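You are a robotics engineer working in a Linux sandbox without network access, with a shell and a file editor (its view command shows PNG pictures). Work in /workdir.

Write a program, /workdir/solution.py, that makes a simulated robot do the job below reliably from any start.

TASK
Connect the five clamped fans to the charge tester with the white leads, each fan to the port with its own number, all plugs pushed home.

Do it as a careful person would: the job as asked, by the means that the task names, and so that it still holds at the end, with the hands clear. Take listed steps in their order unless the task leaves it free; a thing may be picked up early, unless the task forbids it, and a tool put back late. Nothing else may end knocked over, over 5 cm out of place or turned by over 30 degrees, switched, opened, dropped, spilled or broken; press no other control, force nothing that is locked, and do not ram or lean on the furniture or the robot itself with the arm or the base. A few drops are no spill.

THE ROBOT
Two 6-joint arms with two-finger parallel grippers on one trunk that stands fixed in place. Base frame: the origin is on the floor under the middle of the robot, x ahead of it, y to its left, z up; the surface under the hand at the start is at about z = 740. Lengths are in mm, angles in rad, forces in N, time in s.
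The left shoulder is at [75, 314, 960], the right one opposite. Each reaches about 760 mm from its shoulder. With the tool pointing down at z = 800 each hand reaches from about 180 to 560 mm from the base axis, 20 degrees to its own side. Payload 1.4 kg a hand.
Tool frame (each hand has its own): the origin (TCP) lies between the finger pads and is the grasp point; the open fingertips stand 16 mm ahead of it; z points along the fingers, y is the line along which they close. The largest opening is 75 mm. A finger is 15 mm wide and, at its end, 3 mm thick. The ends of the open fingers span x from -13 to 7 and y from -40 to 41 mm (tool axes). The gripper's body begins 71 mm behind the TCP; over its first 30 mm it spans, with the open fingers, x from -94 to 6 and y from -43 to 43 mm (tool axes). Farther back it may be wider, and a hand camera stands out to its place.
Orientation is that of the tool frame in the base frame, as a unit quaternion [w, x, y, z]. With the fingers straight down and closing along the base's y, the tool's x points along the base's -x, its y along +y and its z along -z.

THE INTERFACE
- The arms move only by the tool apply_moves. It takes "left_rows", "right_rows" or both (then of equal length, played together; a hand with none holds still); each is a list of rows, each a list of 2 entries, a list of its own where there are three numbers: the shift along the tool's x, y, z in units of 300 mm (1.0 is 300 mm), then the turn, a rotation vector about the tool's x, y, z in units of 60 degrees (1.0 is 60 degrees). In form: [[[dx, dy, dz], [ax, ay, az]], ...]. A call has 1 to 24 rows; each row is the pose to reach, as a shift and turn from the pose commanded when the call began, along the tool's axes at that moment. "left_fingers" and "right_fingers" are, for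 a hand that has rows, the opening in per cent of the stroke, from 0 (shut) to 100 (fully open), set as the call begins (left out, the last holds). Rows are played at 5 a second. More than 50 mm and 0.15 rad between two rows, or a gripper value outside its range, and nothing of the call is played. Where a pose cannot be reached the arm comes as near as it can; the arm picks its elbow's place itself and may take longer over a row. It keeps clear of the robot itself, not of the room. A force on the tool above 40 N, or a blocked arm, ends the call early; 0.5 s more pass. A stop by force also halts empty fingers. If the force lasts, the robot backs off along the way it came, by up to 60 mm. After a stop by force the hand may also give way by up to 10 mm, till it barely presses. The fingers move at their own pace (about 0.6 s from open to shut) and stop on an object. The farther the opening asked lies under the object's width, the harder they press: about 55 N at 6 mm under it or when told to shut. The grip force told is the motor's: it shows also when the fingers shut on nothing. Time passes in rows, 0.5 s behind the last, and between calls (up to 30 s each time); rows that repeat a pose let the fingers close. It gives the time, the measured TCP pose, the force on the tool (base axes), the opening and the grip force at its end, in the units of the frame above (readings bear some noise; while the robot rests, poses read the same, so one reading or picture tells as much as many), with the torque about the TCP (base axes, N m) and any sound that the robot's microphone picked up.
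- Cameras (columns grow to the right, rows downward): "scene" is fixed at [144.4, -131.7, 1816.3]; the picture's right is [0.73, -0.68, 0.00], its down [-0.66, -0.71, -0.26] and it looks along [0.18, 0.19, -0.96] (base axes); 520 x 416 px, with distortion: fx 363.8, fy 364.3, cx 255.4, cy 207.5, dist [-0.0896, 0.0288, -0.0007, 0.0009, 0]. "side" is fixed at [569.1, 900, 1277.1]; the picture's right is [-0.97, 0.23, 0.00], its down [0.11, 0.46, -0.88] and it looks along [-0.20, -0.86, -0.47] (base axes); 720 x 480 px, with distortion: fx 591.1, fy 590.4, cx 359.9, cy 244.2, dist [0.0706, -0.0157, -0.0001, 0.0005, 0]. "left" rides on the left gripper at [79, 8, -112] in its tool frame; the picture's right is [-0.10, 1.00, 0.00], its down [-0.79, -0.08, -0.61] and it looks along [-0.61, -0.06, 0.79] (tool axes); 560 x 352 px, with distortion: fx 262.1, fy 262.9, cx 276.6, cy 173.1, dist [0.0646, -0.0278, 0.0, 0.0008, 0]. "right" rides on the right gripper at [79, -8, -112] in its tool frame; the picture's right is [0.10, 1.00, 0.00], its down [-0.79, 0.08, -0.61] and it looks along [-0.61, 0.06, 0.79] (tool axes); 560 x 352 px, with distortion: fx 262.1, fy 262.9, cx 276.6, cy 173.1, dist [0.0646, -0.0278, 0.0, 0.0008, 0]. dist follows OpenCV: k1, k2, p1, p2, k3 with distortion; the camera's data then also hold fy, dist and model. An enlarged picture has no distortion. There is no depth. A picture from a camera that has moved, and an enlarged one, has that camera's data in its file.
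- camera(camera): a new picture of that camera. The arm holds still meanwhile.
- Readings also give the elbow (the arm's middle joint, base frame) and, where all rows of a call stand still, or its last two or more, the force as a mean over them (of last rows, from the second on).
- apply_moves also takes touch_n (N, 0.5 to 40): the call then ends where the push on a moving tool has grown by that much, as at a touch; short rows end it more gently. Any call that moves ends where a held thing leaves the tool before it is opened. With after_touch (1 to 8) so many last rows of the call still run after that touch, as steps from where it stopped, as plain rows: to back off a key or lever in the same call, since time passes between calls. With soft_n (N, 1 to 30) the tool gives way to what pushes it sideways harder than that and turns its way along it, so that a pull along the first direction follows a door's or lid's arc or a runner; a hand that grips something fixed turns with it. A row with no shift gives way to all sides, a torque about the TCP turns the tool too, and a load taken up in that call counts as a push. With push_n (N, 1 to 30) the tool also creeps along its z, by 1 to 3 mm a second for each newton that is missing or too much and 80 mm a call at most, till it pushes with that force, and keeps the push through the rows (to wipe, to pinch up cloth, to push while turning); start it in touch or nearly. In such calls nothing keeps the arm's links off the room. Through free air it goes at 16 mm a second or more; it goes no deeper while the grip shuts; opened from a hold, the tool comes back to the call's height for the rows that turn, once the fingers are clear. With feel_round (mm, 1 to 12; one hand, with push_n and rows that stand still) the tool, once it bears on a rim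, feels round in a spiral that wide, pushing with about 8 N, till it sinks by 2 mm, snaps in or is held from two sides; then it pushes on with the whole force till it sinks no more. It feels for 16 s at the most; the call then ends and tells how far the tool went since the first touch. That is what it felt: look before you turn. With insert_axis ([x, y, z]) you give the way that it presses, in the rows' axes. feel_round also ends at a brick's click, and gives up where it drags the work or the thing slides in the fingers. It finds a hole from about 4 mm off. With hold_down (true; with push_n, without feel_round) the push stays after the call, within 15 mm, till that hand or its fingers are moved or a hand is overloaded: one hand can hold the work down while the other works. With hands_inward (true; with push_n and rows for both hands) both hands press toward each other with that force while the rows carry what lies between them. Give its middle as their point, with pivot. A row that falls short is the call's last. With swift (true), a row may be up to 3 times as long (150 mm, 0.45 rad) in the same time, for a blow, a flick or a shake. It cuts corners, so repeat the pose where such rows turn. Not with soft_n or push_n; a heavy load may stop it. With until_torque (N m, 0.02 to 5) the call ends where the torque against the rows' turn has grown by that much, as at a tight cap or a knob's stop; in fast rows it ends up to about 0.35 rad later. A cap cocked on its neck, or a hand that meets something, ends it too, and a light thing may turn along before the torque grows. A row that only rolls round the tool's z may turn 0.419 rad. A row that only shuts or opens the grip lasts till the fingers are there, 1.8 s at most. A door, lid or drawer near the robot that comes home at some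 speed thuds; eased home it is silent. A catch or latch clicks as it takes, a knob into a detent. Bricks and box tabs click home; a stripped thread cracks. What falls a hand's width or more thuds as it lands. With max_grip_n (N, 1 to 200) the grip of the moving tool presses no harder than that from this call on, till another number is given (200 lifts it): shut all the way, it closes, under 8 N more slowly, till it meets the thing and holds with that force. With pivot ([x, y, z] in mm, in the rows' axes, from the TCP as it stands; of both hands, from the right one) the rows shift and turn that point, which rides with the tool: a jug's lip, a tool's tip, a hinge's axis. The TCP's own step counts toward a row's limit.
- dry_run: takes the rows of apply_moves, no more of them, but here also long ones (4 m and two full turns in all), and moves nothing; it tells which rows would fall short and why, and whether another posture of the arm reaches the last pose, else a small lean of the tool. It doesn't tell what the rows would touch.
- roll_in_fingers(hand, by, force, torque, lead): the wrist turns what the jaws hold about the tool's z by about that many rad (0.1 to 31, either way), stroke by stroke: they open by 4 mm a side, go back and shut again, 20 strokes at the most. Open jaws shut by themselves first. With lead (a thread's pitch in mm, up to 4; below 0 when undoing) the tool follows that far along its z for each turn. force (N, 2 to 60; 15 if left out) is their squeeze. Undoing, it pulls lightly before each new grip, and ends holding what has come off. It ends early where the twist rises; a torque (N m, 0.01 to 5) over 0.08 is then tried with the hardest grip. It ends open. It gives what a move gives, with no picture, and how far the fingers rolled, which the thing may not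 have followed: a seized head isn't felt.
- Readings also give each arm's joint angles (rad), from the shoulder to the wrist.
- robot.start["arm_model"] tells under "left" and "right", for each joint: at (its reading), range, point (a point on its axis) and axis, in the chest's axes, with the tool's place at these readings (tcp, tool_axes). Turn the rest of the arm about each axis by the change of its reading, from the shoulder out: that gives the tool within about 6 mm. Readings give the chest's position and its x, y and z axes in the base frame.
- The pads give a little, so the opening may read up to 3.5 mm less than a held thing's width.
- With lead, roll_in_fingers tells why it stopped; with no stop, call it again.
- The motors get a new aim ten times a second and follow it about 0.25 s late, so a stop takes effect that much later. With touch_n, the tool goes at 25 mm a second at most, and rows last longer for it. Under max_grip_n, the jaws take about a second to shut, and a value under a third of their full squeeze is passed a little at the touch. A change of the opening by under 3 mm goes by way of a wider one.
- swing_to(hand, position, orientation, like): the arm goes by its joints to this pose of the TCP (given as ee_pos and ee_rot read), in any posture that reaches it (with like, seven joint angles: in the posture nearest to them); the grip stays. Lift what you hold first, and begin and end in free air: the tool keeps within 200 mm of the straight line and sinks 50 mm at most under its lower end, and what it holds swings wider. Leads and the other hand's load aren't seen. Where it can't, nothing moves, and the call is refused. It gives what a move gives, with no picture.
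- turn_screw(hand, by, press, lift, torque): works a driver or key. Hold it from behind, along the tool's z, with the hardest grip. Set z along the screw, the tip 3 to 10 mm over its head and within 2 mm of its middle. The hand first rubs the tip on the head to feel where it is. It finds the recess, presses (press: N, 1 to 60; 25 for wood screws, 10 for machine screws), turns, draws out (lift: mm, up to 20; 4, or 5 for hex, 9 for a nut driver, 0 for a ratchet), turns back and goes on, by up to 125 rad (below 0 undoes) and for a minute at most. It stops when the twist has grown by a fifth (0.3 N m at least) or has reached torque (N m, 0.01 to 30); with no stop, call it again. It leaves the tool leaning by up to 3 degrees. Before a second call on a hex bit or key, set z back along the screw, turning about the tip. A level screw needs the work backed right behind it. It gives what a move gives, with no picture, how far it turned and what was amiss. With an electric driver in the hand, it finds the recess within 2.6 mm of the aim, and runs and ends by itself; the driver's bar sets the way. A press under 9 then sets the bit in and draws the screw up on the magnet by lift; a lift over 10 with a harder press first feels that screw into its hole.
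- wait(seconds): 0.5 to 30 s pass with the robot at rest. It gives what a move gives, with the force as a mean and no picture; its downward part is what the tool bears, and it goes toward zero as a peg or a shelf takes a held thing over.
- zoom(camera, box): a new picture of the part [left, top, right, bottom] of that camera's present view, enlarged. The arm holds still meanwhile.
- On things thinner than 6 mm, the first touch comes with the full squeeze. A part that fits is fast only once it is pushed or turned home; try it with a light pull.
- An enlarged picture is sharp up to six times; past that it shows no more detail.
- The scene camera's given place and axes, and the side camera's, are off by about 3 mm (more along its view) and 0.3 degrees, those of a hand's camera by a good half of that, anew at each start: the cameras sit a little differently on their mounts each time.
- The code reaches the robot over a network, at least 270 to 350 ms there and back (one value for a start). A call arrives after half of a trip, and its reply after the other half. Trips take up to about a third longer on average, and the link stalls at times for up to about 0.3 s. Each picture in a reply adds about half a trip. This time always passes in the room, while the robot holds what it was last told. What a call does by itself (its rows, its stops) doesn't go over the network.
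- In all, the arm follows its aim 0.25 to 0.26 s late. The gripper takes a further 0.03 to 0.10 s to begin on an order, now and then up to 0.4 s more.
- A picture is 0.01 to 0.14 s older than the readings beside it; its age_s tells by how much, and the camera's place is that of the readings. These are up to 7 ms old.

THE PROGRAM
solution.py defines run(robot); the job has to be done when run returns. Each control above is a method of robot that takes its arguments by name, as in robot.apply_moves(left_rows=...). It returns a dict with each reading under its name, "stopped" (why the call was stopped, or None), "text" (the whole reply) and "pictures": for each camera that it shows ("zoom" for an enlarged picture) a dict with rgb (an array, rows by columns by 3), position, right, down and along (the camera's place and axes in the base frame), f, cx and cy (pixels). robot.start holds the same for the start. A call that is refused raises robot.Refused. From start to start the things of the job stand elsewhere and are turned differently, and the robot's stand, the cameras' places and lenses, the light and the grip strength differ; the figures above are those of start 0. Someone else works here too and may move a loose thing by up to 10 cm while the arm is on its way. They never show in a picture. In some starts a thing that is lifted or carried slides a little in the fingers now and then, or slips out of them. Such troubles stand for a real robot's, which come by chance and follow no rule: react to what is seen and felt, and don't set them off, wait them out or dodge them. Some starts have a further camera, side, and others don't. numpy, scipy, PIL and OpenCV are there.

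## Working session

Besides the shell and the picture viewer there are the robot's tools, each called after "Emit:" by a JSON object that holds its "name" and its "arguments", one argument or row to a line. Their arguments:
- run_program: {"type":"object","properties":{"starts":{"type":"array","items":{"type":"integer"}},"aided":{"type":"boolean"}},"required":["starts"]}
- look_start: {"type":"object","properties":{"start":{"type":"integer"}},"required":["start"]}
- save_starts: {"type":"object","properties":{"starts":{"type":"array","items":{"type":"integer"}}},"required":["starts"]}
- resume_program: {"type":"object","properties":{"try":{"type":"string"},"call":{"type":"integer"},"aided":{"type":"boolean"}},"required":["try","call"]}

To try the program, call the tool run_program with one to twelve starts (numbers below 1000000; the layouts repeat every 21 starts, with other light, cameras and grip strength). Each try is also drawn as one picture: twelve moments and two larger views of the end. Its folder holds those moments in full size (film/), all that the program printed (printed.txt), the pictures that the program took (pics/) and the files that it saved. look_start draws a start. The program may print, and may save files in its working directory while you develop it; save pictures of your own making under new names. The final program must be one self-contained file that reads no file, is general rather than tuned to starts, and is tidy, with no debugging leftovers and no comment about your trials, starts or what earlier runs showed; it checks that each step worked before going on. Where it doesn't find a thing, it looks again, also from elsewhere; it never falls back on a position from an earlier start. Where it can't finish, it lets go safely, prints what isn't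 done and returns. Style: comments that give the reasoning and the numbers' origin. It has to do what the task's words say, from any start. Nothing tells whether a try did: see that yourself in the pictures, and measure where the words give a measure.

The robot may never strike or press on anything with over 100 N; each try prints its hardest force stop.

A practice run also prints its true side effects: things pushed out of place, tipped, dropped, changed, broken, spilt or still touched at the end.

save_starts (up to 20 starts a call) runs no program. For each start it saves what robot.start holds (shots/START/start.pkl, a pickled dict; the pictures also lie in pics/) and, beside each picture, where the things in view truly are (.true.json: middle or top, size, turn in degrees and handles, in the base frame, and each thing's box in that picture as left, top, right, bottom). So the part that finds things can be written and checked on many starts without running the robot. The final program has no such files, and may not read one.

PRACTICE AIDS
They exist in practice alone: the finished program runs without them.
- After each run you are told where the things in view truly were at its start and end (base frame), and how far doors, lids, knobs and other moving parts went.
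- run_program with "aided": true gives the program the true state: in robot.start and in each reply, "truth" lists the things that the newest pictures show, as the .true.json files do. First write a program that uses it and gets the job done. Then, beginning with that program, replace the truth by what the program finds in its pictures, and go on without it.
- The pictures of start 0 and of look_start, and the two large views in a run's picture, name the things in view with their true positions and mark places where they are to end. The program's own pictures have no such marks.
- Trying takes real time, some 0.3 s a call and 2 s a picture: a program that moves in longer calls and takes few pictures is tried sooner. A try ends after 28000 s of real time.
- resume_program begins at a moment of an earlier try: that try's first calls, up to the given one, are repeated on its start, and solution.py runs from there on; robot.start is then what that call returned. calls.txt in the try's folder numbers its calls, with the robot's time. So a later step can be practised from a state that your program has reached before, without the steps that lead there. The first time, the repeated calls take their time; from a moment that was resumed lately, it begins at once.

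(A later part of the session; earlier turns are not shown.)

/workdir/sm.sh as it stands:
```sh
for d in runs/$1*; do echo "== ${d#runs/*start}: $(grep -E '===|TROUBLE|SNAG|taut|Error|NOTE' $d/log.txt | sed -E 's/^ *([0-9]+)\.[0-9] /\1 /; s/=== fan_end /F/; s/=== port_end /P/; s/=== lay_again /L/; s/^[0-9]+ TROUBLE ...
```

Emit:
{"name": "run_program", "arguments": {
  "starts": [44,46,27,29,31,53,33,34,36,47,70,147]
}}

```text
start 44: the program ran to its end; ended at 1772 s after 884 calls; force stops 0; side effects: none; picture: runs/027_start44/film.png
truly, at the start (base frame, mm): charging lead middle [379.0, 366.0, 742.0]; wide plug middle [470.0, 385.0, 744.0], turned -91.0 degrees; small plug middle [469.0, 343.0, 744.0], turned -91.0 degrees; charging lead middle [310.0, 306.0, 742.0]; wide plug middle [398.0, 274.0, 744.0], turned -123.0 degrees; small plug middle [375.0, 239.0, 744.0], turned -123.0 degrees; charging lead middle [449.0, 134.0, 742.0]; wide plug middle [530.0, 169.0, 744.0], turned -70.0 degrees; small plug middle [544.0, 129.0, 744.0], turned -70.0 degrees; charging lead middle [422.0, -211.0, 791.0]; wide plug middle [491.0, -208.0, 744.0], turned -120.0 degrees; small plug middle [470.0, -245.0, 744.0], turned -120.0 degrees; charging lead middle [469.0, -375.0, 742.0]; wide plug middle [561.0, -379.0, 744.0], turned -106.0 degrees; small plug middle [550.0, -420.0, 744.0], turned -106.0 degrees
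truly, at the end (base frame, mm): charging lead middle [446.0, -49.0, 792.0]; wide plug middle [396.0, -10.0, 786.0], turned -90.0 degrees; small plug middle [563.0, -10.0, 791.0], turned -90.0 degrees; charging lead middle [452.0, 54.0, 782.0]; wide plug middle [497.0, 113.0, 748.0], turned -75.0 degrees; small plug middle [563.0, 60.0, 790.0], turned -90.0 degrees; charging lead middle [440.0, -115.0, 794.0]; wide plug middle [396.0, -80.0, 786.0], turned -90.0 degrees; small plug middle [563.0, -80.0, 790.0], turned -90.0 degrees; charging lead middle [478.0, -238.0, 847.0]; wide plug middle [396.0, -220.0, 786.0], turned -89.0 degrees; small plug middle [563.0, -220.0, 790.0], turned -90.0 degrees; charging lead middle [453.0, -196.0, 803.0]; wide plug middle [479.0, -180.0, 751.0], turned 27.0 degrees; small plug middle [563.0, -150.0, 790.0], turned -90.0 degrees
Not done: no plug is home in port 1 (it did not stay in).
Not done: no plug is home in port 4 (the wide plug is no longer under the hand).

start 46: the program ran to its end; ended at 1070 s after 524 calls; force stops 0; side effects: none; picture: runs/027_start46/film.png
truly, at the start (base frame, mm): charging lead middle [482.0, 456.0, 742.0]; wide plug middle [568.0, 420.0, 744.0], turned -126.0 degrees; small plug middle [543.0, 386.0, 744.0], turned -126.0 degrees; charging lead middle [294.0, 298.0, 742.0]; wide plug middle [381.0, 328.0, 744.0], turned -84.0 degrees; small plug middle [386.0, 286.0, 744.0], turned -84.0 degrees; charging lead middle [380.0, 196.0, 742.0]; wide plug middle [462.0, 180.0, 744.0], turned -100.0 degrees; small plug middle [455.0, 138.0, 744.0], turned -100.0 degrees; charging lead middle [398.0, -267.0, 742.0]; wide plug middle [480.0, -224.0, 744.0], turned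 -75.0 degrees; small plug middle [491.0, -264.0, 744.0], turned -75.0 degrees; charging lead middle [356.0, -392.0, 742.0]; wide plug middle [447.0, -410.0, 744.0], turned -114.0 degrees; small plug middle [430.0, -448.0, 744.0], turned -114.0 degrees
truly, at the end (base frame, mm): charging lead middle [446.0, 1.0, 791.0]; wide plug middle [396.0, 40.0, 786.0], turned -90.0 degrees; small plug middle [563.0, 40.0, 790.0], turned -90.0 degrees; charging lead middle [444.0, 72.0, 792.0]; wide plug middle [396.0, 110.0, 786.0], turned -90.0 degrees; small plug middle [563.0, 110.0, 790.0], turned -90.0 degrees; charging lead middle [449.0, -55.0, 791.0]; wide plug middle [396.0, -30.0, 786.0], turned -90.0 degrees; small plug middle [563.0, -30.0, 790.0], turned -90.0 degrees; charging lead middle [445.0, -210.0, 809.0]; wide plug middle [396.0, -170.0, 786.0], turned -90.0 degrees; small plug middle [563.0, -170.0, 790.0], turned -90.0 degrees; charging lead middle [446.0, -140.0, 792.0]; wide plug middle [396.0, -100.0, 786.0], turned -90.0 degrees; small plug middle [563.0, -100.0, 790.0], turned -90.0 degrees
All five fans are connected to their ports.

start 27: the program ran to its end; ended at 1057 s after 485 calls; force stops 0; side effects: none; picture: runs/027_start27/film.png
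truly, at the start (base frame, mm): charging lead middle [402.0, 466.0, 742.0]; wide plug middle [488.0, 501.0, 744.0], turned -81.0 degrees; small plug middle [494.0, 460.0, 744.0], turned -81.0 degrees; charging lead middle [479.0, 371.0, 742.0]; wide plug middle [572.0, 372.0, 744.0], turned -103.0 degrees; small plug middle [563.0, 331.0, 744.0], turned -103.0 degrees; charging lead middle [416.0, 257.0, 742.0]; wide plug middle [506.0, 233.0, 744.0], turned -118.0 degrees; small plug middle [486.0, 196.0, 744.0], turned -118.0 degrees; charging lead middle [514.0, -203.0, 742.0]; wide plug middle [605.0, -187.0, 744.0], turned -93.0 degrees; small plug middle [602.0, -229.0, 744.0], turned -93.0 degrees; charging lead middle [381.0, -422.0, 742.0]; wide plug middle [444.0, -354.0, 744.0], turned -56.0 degrees; small plug middle [467.0, -389.0, 744.0], turned -56.0 degrees
truly, at the end (base frame, mm): charging lead middle [445.0, 121.0, 792.0]; wide plug middle [396.0, 160.0, 786.0], turned -90.0 degrees; small plug middle [563.0, 160.0, 790.0], turned -90.0 degrees; charging lead middle [446.0, 51.0, 792.0]; wide plug middle [396.0, 90.0, 786.0], turned -90.0 degrees; small plug middle [563.0, 90.0, 790.0], turned -90.0 degrees; charging lead middle [446.0, -19.0, 792.0]; wide plug middle [396.0, 20.0, 786.0], turned -90.0 degrees; small plug middle [563.0, 20.0, 791.0], turned -90.0 degrees; charging lead middle [441.0, -158.0, 799.0]; wide plug middle [396.0, -120.0, 786.0], turned -90.0 degrees; small plug middle [563.0, -120.0, 790.0], turned -89.0 degrees; charging lead middle [446.0, -89.0, 792.0]; wide plug middle [396.0, -50.0, 786.0], turned -90.0 degrees; small plug middle [563.0, -50.0, 790.0], turned -90.0 degrees
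All five fans are connected to their ports.

start 29: the program ran to its end; ended at 991 s after 477 calls; force stops 0; side effects: none; picture: runs/027_start29/film.png
truly, at the start (base frame, mm): charging lead middle [479.0, 475.0, 742.0]; wide plug middle [572.0, 485.0, 744.0], turned -97.0 degrees; small plug middle [566.0, 443.0, 744.0], turned -97.0 degrees; charging lead middle [464.0, 414.0, 742.0]; wide plug middle [552.0, 386.0, 744.0], turned -121.0 degrees; small plug middle [530.0, 350.0, 744.0], turned -121.0 degrees; charging lead middle [431.0, 216.0, 742.0]; wide plug middle [503.0, 177.0, 744.0], turned -112.0 degrees; small plug middle [487.0, 138.0, 744.0], turned -112.0 degrees; charging lead middle [289.0, -289.0, 742.0]; wide plug middle [360.0, -228.0, 744.0], turned -62.0 degrees; small plug middle [379.0, -265.0, 744.0], turned -62.0 degrees; charging lead middle [556.0, -339.0, 742.0]; wide plug middle [619.0, -271.0, 744.0], turned -55.0 degrees; small plug middle [642.0, -305.0, 744.0], turned -55.0 degrees
truly, at the end (base frame, mm): charging lead middle [445.0, 121.0, 792.0]; wide plug middle [396.0, 160.0, 786.0], turned -90.0 degrees; small plug middle [563.0, 160.0, 790.0], turned -90.0 degrees; charging lead middle [446.0, 51.0, 792.0]; wide plug middle [396.0, 90.0, 786.0], turned -90.0 degrees; small plug middle [563.0, 90.0, 790.0], turned -90.0 degrees; charging lead middle [442.0, -9.0, 793.0]; wide plug middle [396.0, 20.0, 786.0], turned -90.0 degrees; small plug middle [563.0, 20.0, 791.0], turned -90.0 degrees; charging lead middle [446.0, -89.0, 792.0]; wide plug middle [396.0, -50.0, 786.0], turned -90.0 degrees; small plug middle [563.0, -50.0, 791.0], turned -90.0 degrees; charging lead middle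 [447.0, -162.0, 809.0]; wide plug middle [396.0, -120.0, 786.0], turned -90.0 degrees; small plug middle [563.0, -120.0, 790.0], turned -90.0 degrees
All five fans are connected to their ports.

start 31: the program ran to its end; ended at 1118 s after 563 calls; force stops 0; side effects: none; picture: runs/027_start31/film.png
truly, at the start (base frame, mm): charging lead middle [259.0, 510.0, 742.0]; wide plug middle [351.0, 499.0, 744.0], turned -110.0 degrees; small plug middle [337.0, 459.0, 744.0], turned -110.0 degrees; charging lead middle [487.0, 235.0, 742.0]; wide plug middle [562.0, 290.0, 744.0], turned -67.0 degrees; small plug middle [579.0, 251.0, 744.0], turned -67.0 degrees; charging lead middle [403.0, 185.0, 742.0]; wide plug middle [461.0, 171.0, 744.0], turned -73.0 degrees; small plug middle [473.0, 131.0, 744.0], turned -73.0 degrees; charging lead middle [257.0, -197.0, 742.0]; wide plug middle [346.0, -226.0, 744.0], turned -121.0 degrees; small plug middle [324.0, -262.0, 744.0], turned -121.0 degrees; charging lead middle [517.0, -307.0, 742.0]; wide plug middle [581.0, -240.0, 744.0], turned -57.0 degrees; small plug middle [604.0, -275.0, 744.0], turned -57.0 degrees
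truly, at the end (base frame, mm): charging lead middle [396.0, 118.0, 801.0]; wide plug middle [346.0, 160.0, 786.0], turned -90.0 degrees; small plug middle [513.0, 160.0, 791.0], turned -90.0 degrees; charging lead middle [378.0, 78.0, 795.0]; wide plug middle [346.0, 90.0, 786.0], turned -90.0 degrees; small plug middle [513.0, 90.0, 790.0], turned -90.0 degrees; charging lead middle [389.0, 54.0, 792.0]; wide plug middle [346.0, 20.0, 786.0], turned -91.0 degrees; small plug middle [513.0, 20.0, 790.0], turned -90.0 degrees; charging lead middle [396.0, -90.0, 792.0]; wide plug middle [346.0, -50.0, 786.0], turned -90.0 degrees; small plug middle [513.0, -50.0, 790.0], turned -90.0 degrees; charging lead middle [397.0, -162.0, 807.0]; wide plug middle [346.0, -120.0, 786.0], turned -90.0 degrees; small plug middle [513.0, -120.0, 790.0], turned -90.0 degrees
All five fans are connected to their ports.

start 53: the program ran to its end; ended at 1100 s after 520 calls; force stops 0; side effects: none; picture: runs/027_start53/film.png
truly, at the start (base frame, mm): charging lead middle [382.0, 440.0, 742.0]; wide plug middle [474.0, 445.0, 744.0], turned -100.0 degrees; small plug middle [467.0, 404.0, 744.0], turned -100.0 degrees; charging lead middle [540.0, 365.0, 742.0]; wide plug middle [619.0, 414.0, 744.0], turned -72.0 degrees; small plug middle [632.0, 374.0, 744.0], turned -72.0 degrees; charging lead middle [471.0, 265.0, 760.0]; wide plug middle [543.0, 317.0, 744.0], turned -73.0 degrees; small plug middle [556.0, 276.0, 744.0], turned -73.0 degrees; charging lead middle [505.0, -178.0, 742.0]; wide plug middle [569.0, -111.0, 744.0], turned -57.0 degrees; small plug middle [592.0, -146.0, 744.0], turned -57.0 degrees; charging lead middle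 [421.0, -248.0, 742.0]; wide plug middle [510.0, -277.0, 744.0], turned -121.0 degrees; small plug middle [488.0, -313.0, 744.0], turned -121.0 degrees
truly, at the end (base frame, mm): charging lead middle [496.0, 171.0, 791.0]; wide plug middle [446.0, 210.0, 786.0], turned -90.0 degrees; small plug middle [613.0, 210.0, 790.0], turned -90.0 degrees; charging lead middle [496.0, 101.0, 792.0]; wide plug middle [446.0, 140.0, 786.0], turned -90.0 degrees; small plug middle [613.0, 140.0, 790.0], turned -90.0 degrees; charging lead middle [502.0, 27.0, 817.0]; wide plug middle [446.0, 70.0, 786.0], turned -90.0 degrees; small plug middle [613.0, 70.0, 791.0], turned -90.0 degrees; charging lead middle [495.0, -109.0, 810.0]; wide plug middle [446.0, -70.0, 786.0], turned -90.0 degrees; small plug middle [613.0, -70.0, 790.0], turned -90.0 degrees; charging lead middle [495.0, -39.0, 792.0]; wide plug middle [446.0, 0.0, 786.0], turned -90.0 degrees; small plug middle [613.0, 0.0, 790.0], turned -90.0 degrees
All five fans are connected to their ports.

start 33: the program ran to its end; ended at 1029 s after 516 calls; force stops 0; side effects: none; picture: runs/027_start33/film.png
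truly, at the start (base frame, mm): charging lead middle [283.0, 426.0, 742.0]; wide plug middle [378.0, 443.0, 744.0], turned -86.0 degrees; small plug middle [369.0, 401.0, 744.0], turned -93.0 degrees; charging lead middle [269.0, 356.0, 742.0]; wide plug middle [353.0, 316.0, 744.0], turned -128.0 degrees; small plug middle [328.0, 283.0, 744.0], turned -129.0 degrees; charging lead middle [403.0, 210.0, 742.0]; wide plug middle [472.0, 273.0, 744.0], turned -60.0 degrees; small plug middle [492.0, 237.0, 744.0], turned -60.0 degrees; charging lead middle [359.0, -257.0, 742.0]; wide plug middle [452.0, -256.0, 744.0], turned -103.0 degrees; small plug middle [442.0, -297.0, 744.0], turned -103.0 degrees; charging lead middle [460.0, -360.0, 742.0]; wide plug middle [552.0, -362.0, 744.0], turned -105.0 degrees; small plug middle [542.0, -403.0, 744.0], turned -105.0 degrees
truly, at the end (base frame, mm): charging lead middle [396.0, 71.0, 792.0]; wide plug middle [346.0, 110.0, 786.0], turned -90.0 degrees; small plug middle [513.0, 110.0, 790.0], turned -90.0 degrees; charging lead middle [396.0, 1.0, 792.0]; wide plug middle [346.0, 40.0, 786.0], turned -90.0 degrees; small plug middle [513.0, 40.0, 791.0], turned -90.0 degrees; charging lead middle [396.0, -69.0, 792.0]; wide plug middle [346.0, -30.0, 786.0], turned -90.0 degrees; small plug middle [513.0, -30.0, 791.0], turned -90.0 degrees; charging lead middle [395.0, -210.0, 809.0]; wide plug middle [346.0, -170.0, 786.0], turned -89.0 degrees; small plug middle [513.0, -170.0, 790.0], turned -90.0 degrees; charging lead middle [396.0, -139.0, 792.0]; wide plug middle [346.0, -100.0, 786.0], turned -90.0 degrees; small plug middle [513.0, -100.0, 790.0], turned -90.0 degrees
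All five fans are connected to their ports.

start 34: the program ran to its end; ended at 1161 s after 590 calls; force stops 0; side effects: none; picture: runs/027_start34/film.png
truly, at the start (base frame, mm): charging lead middle [488.0, 260.0, 742.0]; wide plug middle [571.0, 308.0, 744.0], turned -67.0 degrees; small plug middle [575.0, 272.0, 744.0], turned -67.0 degrees; charging lead middle [340.0, 264.0, 742.0]; wide plug middle [419.0, 313.0, 744.0], turned -71.0 degrees; small plug middle [432.0, 274.0, 744.0], turned -71.0 degrees; charging lead middle [516.0, 195.0, 742.0]; wide plug middle [606.0, 216.0, 744.0], turned -87.0 degrees; small plug middle [606.0, 175.0, 744.0], turned -89.0 degrees; charging lead middle [369.0, -286.0, 742.0]; wide plug middle [461.0, -296.0, 744.0], turned -109.0 degrees; small plug middle [447.0, -336.0, 744.0], turned -109.0 degrees; charging lead middle [408.0, -408.0, 742.0]; wide plug middle [501.0, -399.0, 744.0], turned -98.0 degrees; small plug middle [495.0, -441.0, 744.0], turned -98.0 degrees
truly, at the end (base frame, mm): charging lead middle [445.0, -69.0, 792.0]; wide plug middle [396.0, -30.0, 786.0], turned -90.0 degrees; small plug middle [563.0, -30.0, 791.0], turned -89.0 degrees; charging lead middle [446.0, 1.0, 792.0]; wide plug middle [396.0, 40.0, 786.0], turned -90.0 degrees; small plug middle [563.0, 40.0, 790.0], turned -90.0 degrees; charging lead middle [445.0, 71.0, 792.0]; wide plug middle [396.0, 110.0, 786.0], turned -90.0 degrees; small plug middle [563.0, 110.0, 790.0], turned -90.0 degrees; charging lead middle [443.0, -210.0, 802.0]; wide plug middle [396.0, -170.0, 786.0], turned -90.0 degrees; small plug middle [563.0, -170.0, 790.0], turned -90.0 degrees; charging lead middle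 [446.0, -140.0, 793.0]; wide plug middle [396.0, -100.0, 786.0], turned -90.0 degrees; small plug middle [563.0, -100.0, 791.0], turned -90.0 degrees
All five fans are connected to their ports.

start 36: the program ran to its end; ended at 1180 s after 566 calls; force stops 0; side effects: none; picture: runs/027_start36/film.png
truly, at the start (base frame, mm): charging lead middle [519.0, 406.0, 742.0]; wide plug middle [593.0, 462.0, 744.0], turned -66.0 degrees; small plug middle [610.0, 424.0, 744.0], turned -66.0 degrees; charging lead middle [315.0, 336.0, 742.0]; wide plug middle [406.0, 357.0, 744.0], turned -90.0 degrees; small plug middle [406.0, 315.0, 744.0], turned -90.0 degrees; charging lead middle [470.0, 241.0, 742.0]; wide plug middle [554.0, 255.0, 744.0], turned -96.0 degrees; small plug middle [549.0, 213.0, 744.0], turned -96.0 degrees; charging lead middle [423.0, -191.0, 742.0]; wide plug middle [485.0, -122.0, 744.0], turned -55.0 degrees; small plug middle [509.0, -156.0, 744.0], turned -55.0 degrees; charging lead middle [470.0, -261.0, 742.0]; wide plug middle [561.0, -280.0, 744.0], turned -115.0 degrees; small plug middle [544.0, -318.0, 744.0], turned -115.0 degrees
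truly, at the end (base frame, mm): charging lead middle [445.0, 101.0, 792.0]; wide plug middle [396.0, 140.0, 786.0], turned -90.0 degrees; small plug middle [563.0, 140.0, 790.0], turned -90.0 degrees; charging lead middle [445.0, 172.0, 792.0]; wide plug middle [396.0, 210.0, 786.0], turned -90.0 degrees; small plug middle [563.0, 210.0, 790.0], turned -90.0 degrees; charging lead middle [445.0, 32.0, 796.0]; wide plug middle [396.0, 70.0, 786.0], turned -90.0 degrees; small plug middle [563.0, 70.0, 791.0], turned -90.0 degrees; charging lead middle [447.0, -112.0, 806.0]; wide plug middle [396.0, -70.0, 786.0], turned -90.0 degrees; small plug middle [563.0, -70.0, 790.0], turned -90.0 degrees; charging lead middle [446.0, -40.0, 792.0]; wide plug middle [396.0, 0.0, 786.0], turned -90.0 degrees; small plug middle [563.0, 0.0, 790.0], turned -90.0 degrees
All five fans are connected to their ports.

start 47: the program ran to its end; ended at 1019 s after 500 calls; force stops 0; side effects: none; picture: runs/027_start47/film.png
truly, at the start (base frame, mm): charging lead middle [402.0, 376.0, 742.0]; wide plug middle [488.0, 412.0, 744.0], turned -81.0 degrees; small plug middle [494.0, 370.0, 744.0], turned -81.0 degrees; charging lead middle [504.0, 287.0, 742.0]; wide plug middle [594.0, 262.0, 744.0], turned -119.0 degrees; small plug middle [573.0, 225.0, 744.0], turned -119.0 degrees; charging lead middle [419.0, 120.0, 742.0]; wide plug middle [484.0, 105.0, 744.0], turned -81.0 degrees; small plug middle [490.0, 63.0, 744.0], turned -81.0 degrees; charging lead middle [384.0, -244.0, 742.0]; wide plug middle [454.0, -183.0, 744.0], turned -61.0 degrees; small plug middle [474.0, -220.0, 744.0], turned -61.0 degrees; charging lead middle [362.0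, -343.0, 742.0]; wide plug middle [453.0, -364.0, 744.0], turned -116.0 degrees; small plug middle [434.0, -401.0, 744.0], turned -116.0 degrees
truly, at the end (base frame, mm): charging lead middle [396.0, 71.0, 792.0]; wide plug middle [346.0, 110.0, 786.0], turned -90.0 degrees; small plug middle [513.0, 110.0, 791.0], turned -90.0 degrees; charging lead middle [396.0, 1.0, 791.0]; wide plug middle [346.0, 40.0, 786.0], turned -90.0 degrees; small plug middle [513.0, 40.0, 790.0], turned -90.0 degrees; charging lead middle [383.0, -54.0, 792.0]; wide plug middle [346.0, -30.0, 786.0], turned -90.0 degrees; small plug middle [513.0, -30.0, 790.0], turned -90.0 degrees; charging lead middle [394.0, -209.0, 808.0]; wide plug middle [346.0, -170.0, 786.0], turned -90.0 degrees; small plug middle [513.0, -170.0, 790.0], turned -90.0 degrees; charging lead middle [396.0, -140.0, 792.0]; wide plug middle [346.0, -100.0, 786.0], turned -90.0 degrees; small plug middle [513.0, -100.0, 790.0], turned -90.0 degrees
All five fans are connected to their ports.

start 70: the program ran to its end; ended at 999 s after 484 calls; force stops 0; side effects: none; picture: runs/027_start70/film.png
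truly, at the start (base frame, mm): charging lead middle [491.0, 354.0, 742.0]; wide plug middle [574.0, 397.0, 744.0], turned -76.0 degrees; small plug middle [584.0, 356.0, 744.0], turned -76.0 degrees; charging lead middle [374.0, 381.0, 743.0]; wide plug middle [466.0, 395.0, 744.0], turned -94.0 degrees; small plug middle [463.0, 353.0, 745.0], turned -94.0 degrees; charging lead middle [470.0, 212.0, 742.0]; wide plug middle [560.0, 208.0, 744.0], turned -99.0 degrees; small plug middle [553.0, 166.0, 744.0], turned -99.0 degrees; charging lead middle [452.0, -165.0, 742.0]; wide plug middle [542.0, -134.0, 744.0], turned -110.0 degrees; small plug middle [527.0, -173.0, 744.0], turned -110.0 degrees; charging lead middle [444.0, -228.0, 742.0]; wide plug middle [540.0, -234.0, 744.0], turned -127.0 degrees; small plug middle [515.0, -268.0, 744.0], turned -127.0 degrees
truly, at the end (base frame, mm): charging lead middle [445.0, 121.0, 792.0]; wide plug middle [396.0, 160.0, 786.0], turned -90.0 degrees; small plug middle [563.0, 160.0, 790.0], turned -90.0 degrees; charging lead middle [445.0, 51.0, 792.0]; wide plug middle [396.0, 90.0, 786.0], turned -90.0 degrees; small plug middle [563.0, 90.0, 790.0], turned -90.0 degrees; charging lead middle [443.0, -17.0, 794.0]; wide plug middle [396.0, 20.0, 786.0], turned -90.0 degrees; small plug middle [563.0, 20.0, 791.0], turned -90.0 degrees; charging lead middle [459.0, -167.0, 802.0]; wide plug middle [396.0, -120.0, 786.0], turned -90.0 degrees; small plug middle [563.0, -120.0, 790.0], turned -90.0 degrees; charging lead middle [456.0, -96.0, 789.0]; wide plug middle [396.0, -50.0, 786.0], turned -90.0 degrees; small plug middle [563.0, -50.0, 790.0], turned -90.0 degrees
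All five fans are connected to their ports.

start 147: the program ran to its end; ended at 1057 s after 514 calls; force stops 0; side effects: none; picture: runs/027_start147/film.png
truly, at the start (base frame, mm): charging lead middle [543.0, 265.0, 742.0]; wide plug middle [603.0, 335.0, 744.0], turned -54.0 degrees; small plug middle [628.0, 301.0, 744.0], turned -54.0 degrees; charging lead middle [450.0, 347.0, 742.0]; wide plug middle [538.0, 374.0, 744.0], turned -86.0 degrees; small plug middle [541.0, 332.0, 744.0], turned -86.0 degrees; charging lead middle [355.0, 238.0, 742.0]; wide plug middle [424.0, 300.0, 744.0], turned -61.0 degrees; small plug middle [444.0, 263.0, 744.0], turned -61.0 degrees; charging lead middle [437.0, -157.0, 757.0]; wide plug middle [464.0, -85.0, 744.0], turned -104.0 degrees; small plug middle [455.0, -125.0, 745.0], turned -104.0 degrees; charging lead middle [521.0, -167.0, 742.0]; small plug middle [588.0, -231.0, 744.0], turned -121.0 degrees
truly, at the end (base frame, mm): charging lead middle [446.0, 121.0, 791.0]; wide plug middle [396.0, 160.0, 786.0], turned -90.0 degrees; small plug middle [563.0, 160.0, 790.0], turned -90.0 degrees; charging lead middle [445.0, 51.0, 792.0]; wide plug middle [396.0, 90.0, 786.0], turned -90.0 degrees; small plug middle [563.0, 90.0, 791.0], turned -90.0 degrees; charging lead middle [446.0, -20.0, 797.0]; wide plug middle [396.0, 20.0, 786.0], turned -90.0 degrees; small plug middle [563.0, 20.0, 791.0], turned -90.0 degrees; charging lead middle [457.0, -143.0, 778.0]; wide plug middle [396.0, -120.0, 786.0], turned -90.0 degrees; small plug middle [563.0, -120.0, 791.0], turned -90.0 degrees; charging lead middle [446.0, -90.0, 793.0]; wide plug middle [396.0, -50.0,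 786.0], turned -90.0 degrees; small plug middle [563.0, -50.0, 790.0], turned -90.0 degrees
All five fans are connected to their ports.
```

```bash
cd /workdir && ls && wc -l src/* && sh sm.sh 027 | head -150
```

```text
an1.py
an10.py
an11.py
an2.py
an3.py
an4.py
an5.py
an6.py
an7.py
an8.py
an9.py
at.py
base0.py
cal.pkl
dv.py
e1.py
e2.py
ed.py
ex.py
exp.py
expc.py
fits.py
fr.py
kin.py
lay.py
ld.py
lg.sh
mk.sh
mont.py
ov.py
pics
poses.pkl
ps.py
runs
shots
show.py
sm.sh
solution.py
src
src_016
src_017
src_020
src_024
start0
t1.py
t10.py
t11.py
t2.py
t3.py
t4.py
t5.py
t6.py
t7.py
t8.py
t9.py
tag.py
tc.py
trk.py
util.py
v
  525 src/a_core.py
  154 src/b_plug.py
  711 src/c_job.py
   40 src/dev.py
 1430 total
== 147: 5 F5;107 P5;223 F4;319 P4;419 F3;548 P3;637 F2;732 P2;826 F1;925 P1;
== 27: 5 F5;124 P5;223 F4;334 P4;432 F3;559 P3;647 F2;740 P2;831 F1;927 P1;
== 29: 7 F5;123 P5;217 F4;324 P4;410 F3;526 P3;608 F2;698 P2;784 F1;873 P1;
== 31: 7 F5;124 P5;229 F4;345 P4;445 F3;581 P3;674 F2;777 P2;871 F1;990 P1;
== 33: 5 F5;116 P5;203 F4;295 P4;381 F3;497 P3;581 F2;700 P2;786 F1;904 P1;
== 34: 6 F5;127 P5;220 F4;315 P4;403 F3;!fingers cannot get at the small plu;462 F3;556 P3;646 F2;751 P2;850 F1;*not square;936 F1;1033 P1;
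== 36: 5 F5;125 P5;!fingers do not get down beside the ;175 P5;275 F4;374 P4;478 F3;602 P3;694 F2;793 P2;889 F1;1048 P1;
== 44: 6 F5;99 P5;207 F4;306 P4;!wide plug is not where it was seen ;350 P4;!wide plug is not where it was seen ;395 L4;481 P4;!wide plug is not where it was seen ;522 P4;!wide plug is not where it was seen ;563 L4;669 P4;!wide plug is no longer under the ha;719 P4;!wide plug is no longer under the ha;768 L4;855 P4;!wide plug is not where it was seen ;895 P4;!wide plug is not where it was seen ;935 L4;1018 P4;!wide plug is no longer under the ha;1081 P4;!wide plug is no longer under the ha;1125 L4;1244 F3;1361 P3;1463 F2;1569 P2;1655 F1;
== 46: 7 F5;117 P5;212 F4;317 P4;408 F3;532 P3;636 F2;743 P2;834 F1;943 P1;
== 47: 7 F5;120 P5;213 F4;309 P4;400 F3;521 P3;609 F2;701 P2;797 F1;898 P1;
== 53: 5 F5;122 P5;217 F4;361 P4;454 F3;580 P3;680 F2;775 P2;873 F1;974 P1;
== 70: 5 F5;116 P5;224 F4;325 P4;414 F3;526 P3;615 F2;704 P2;790 F1;876 P1;
```

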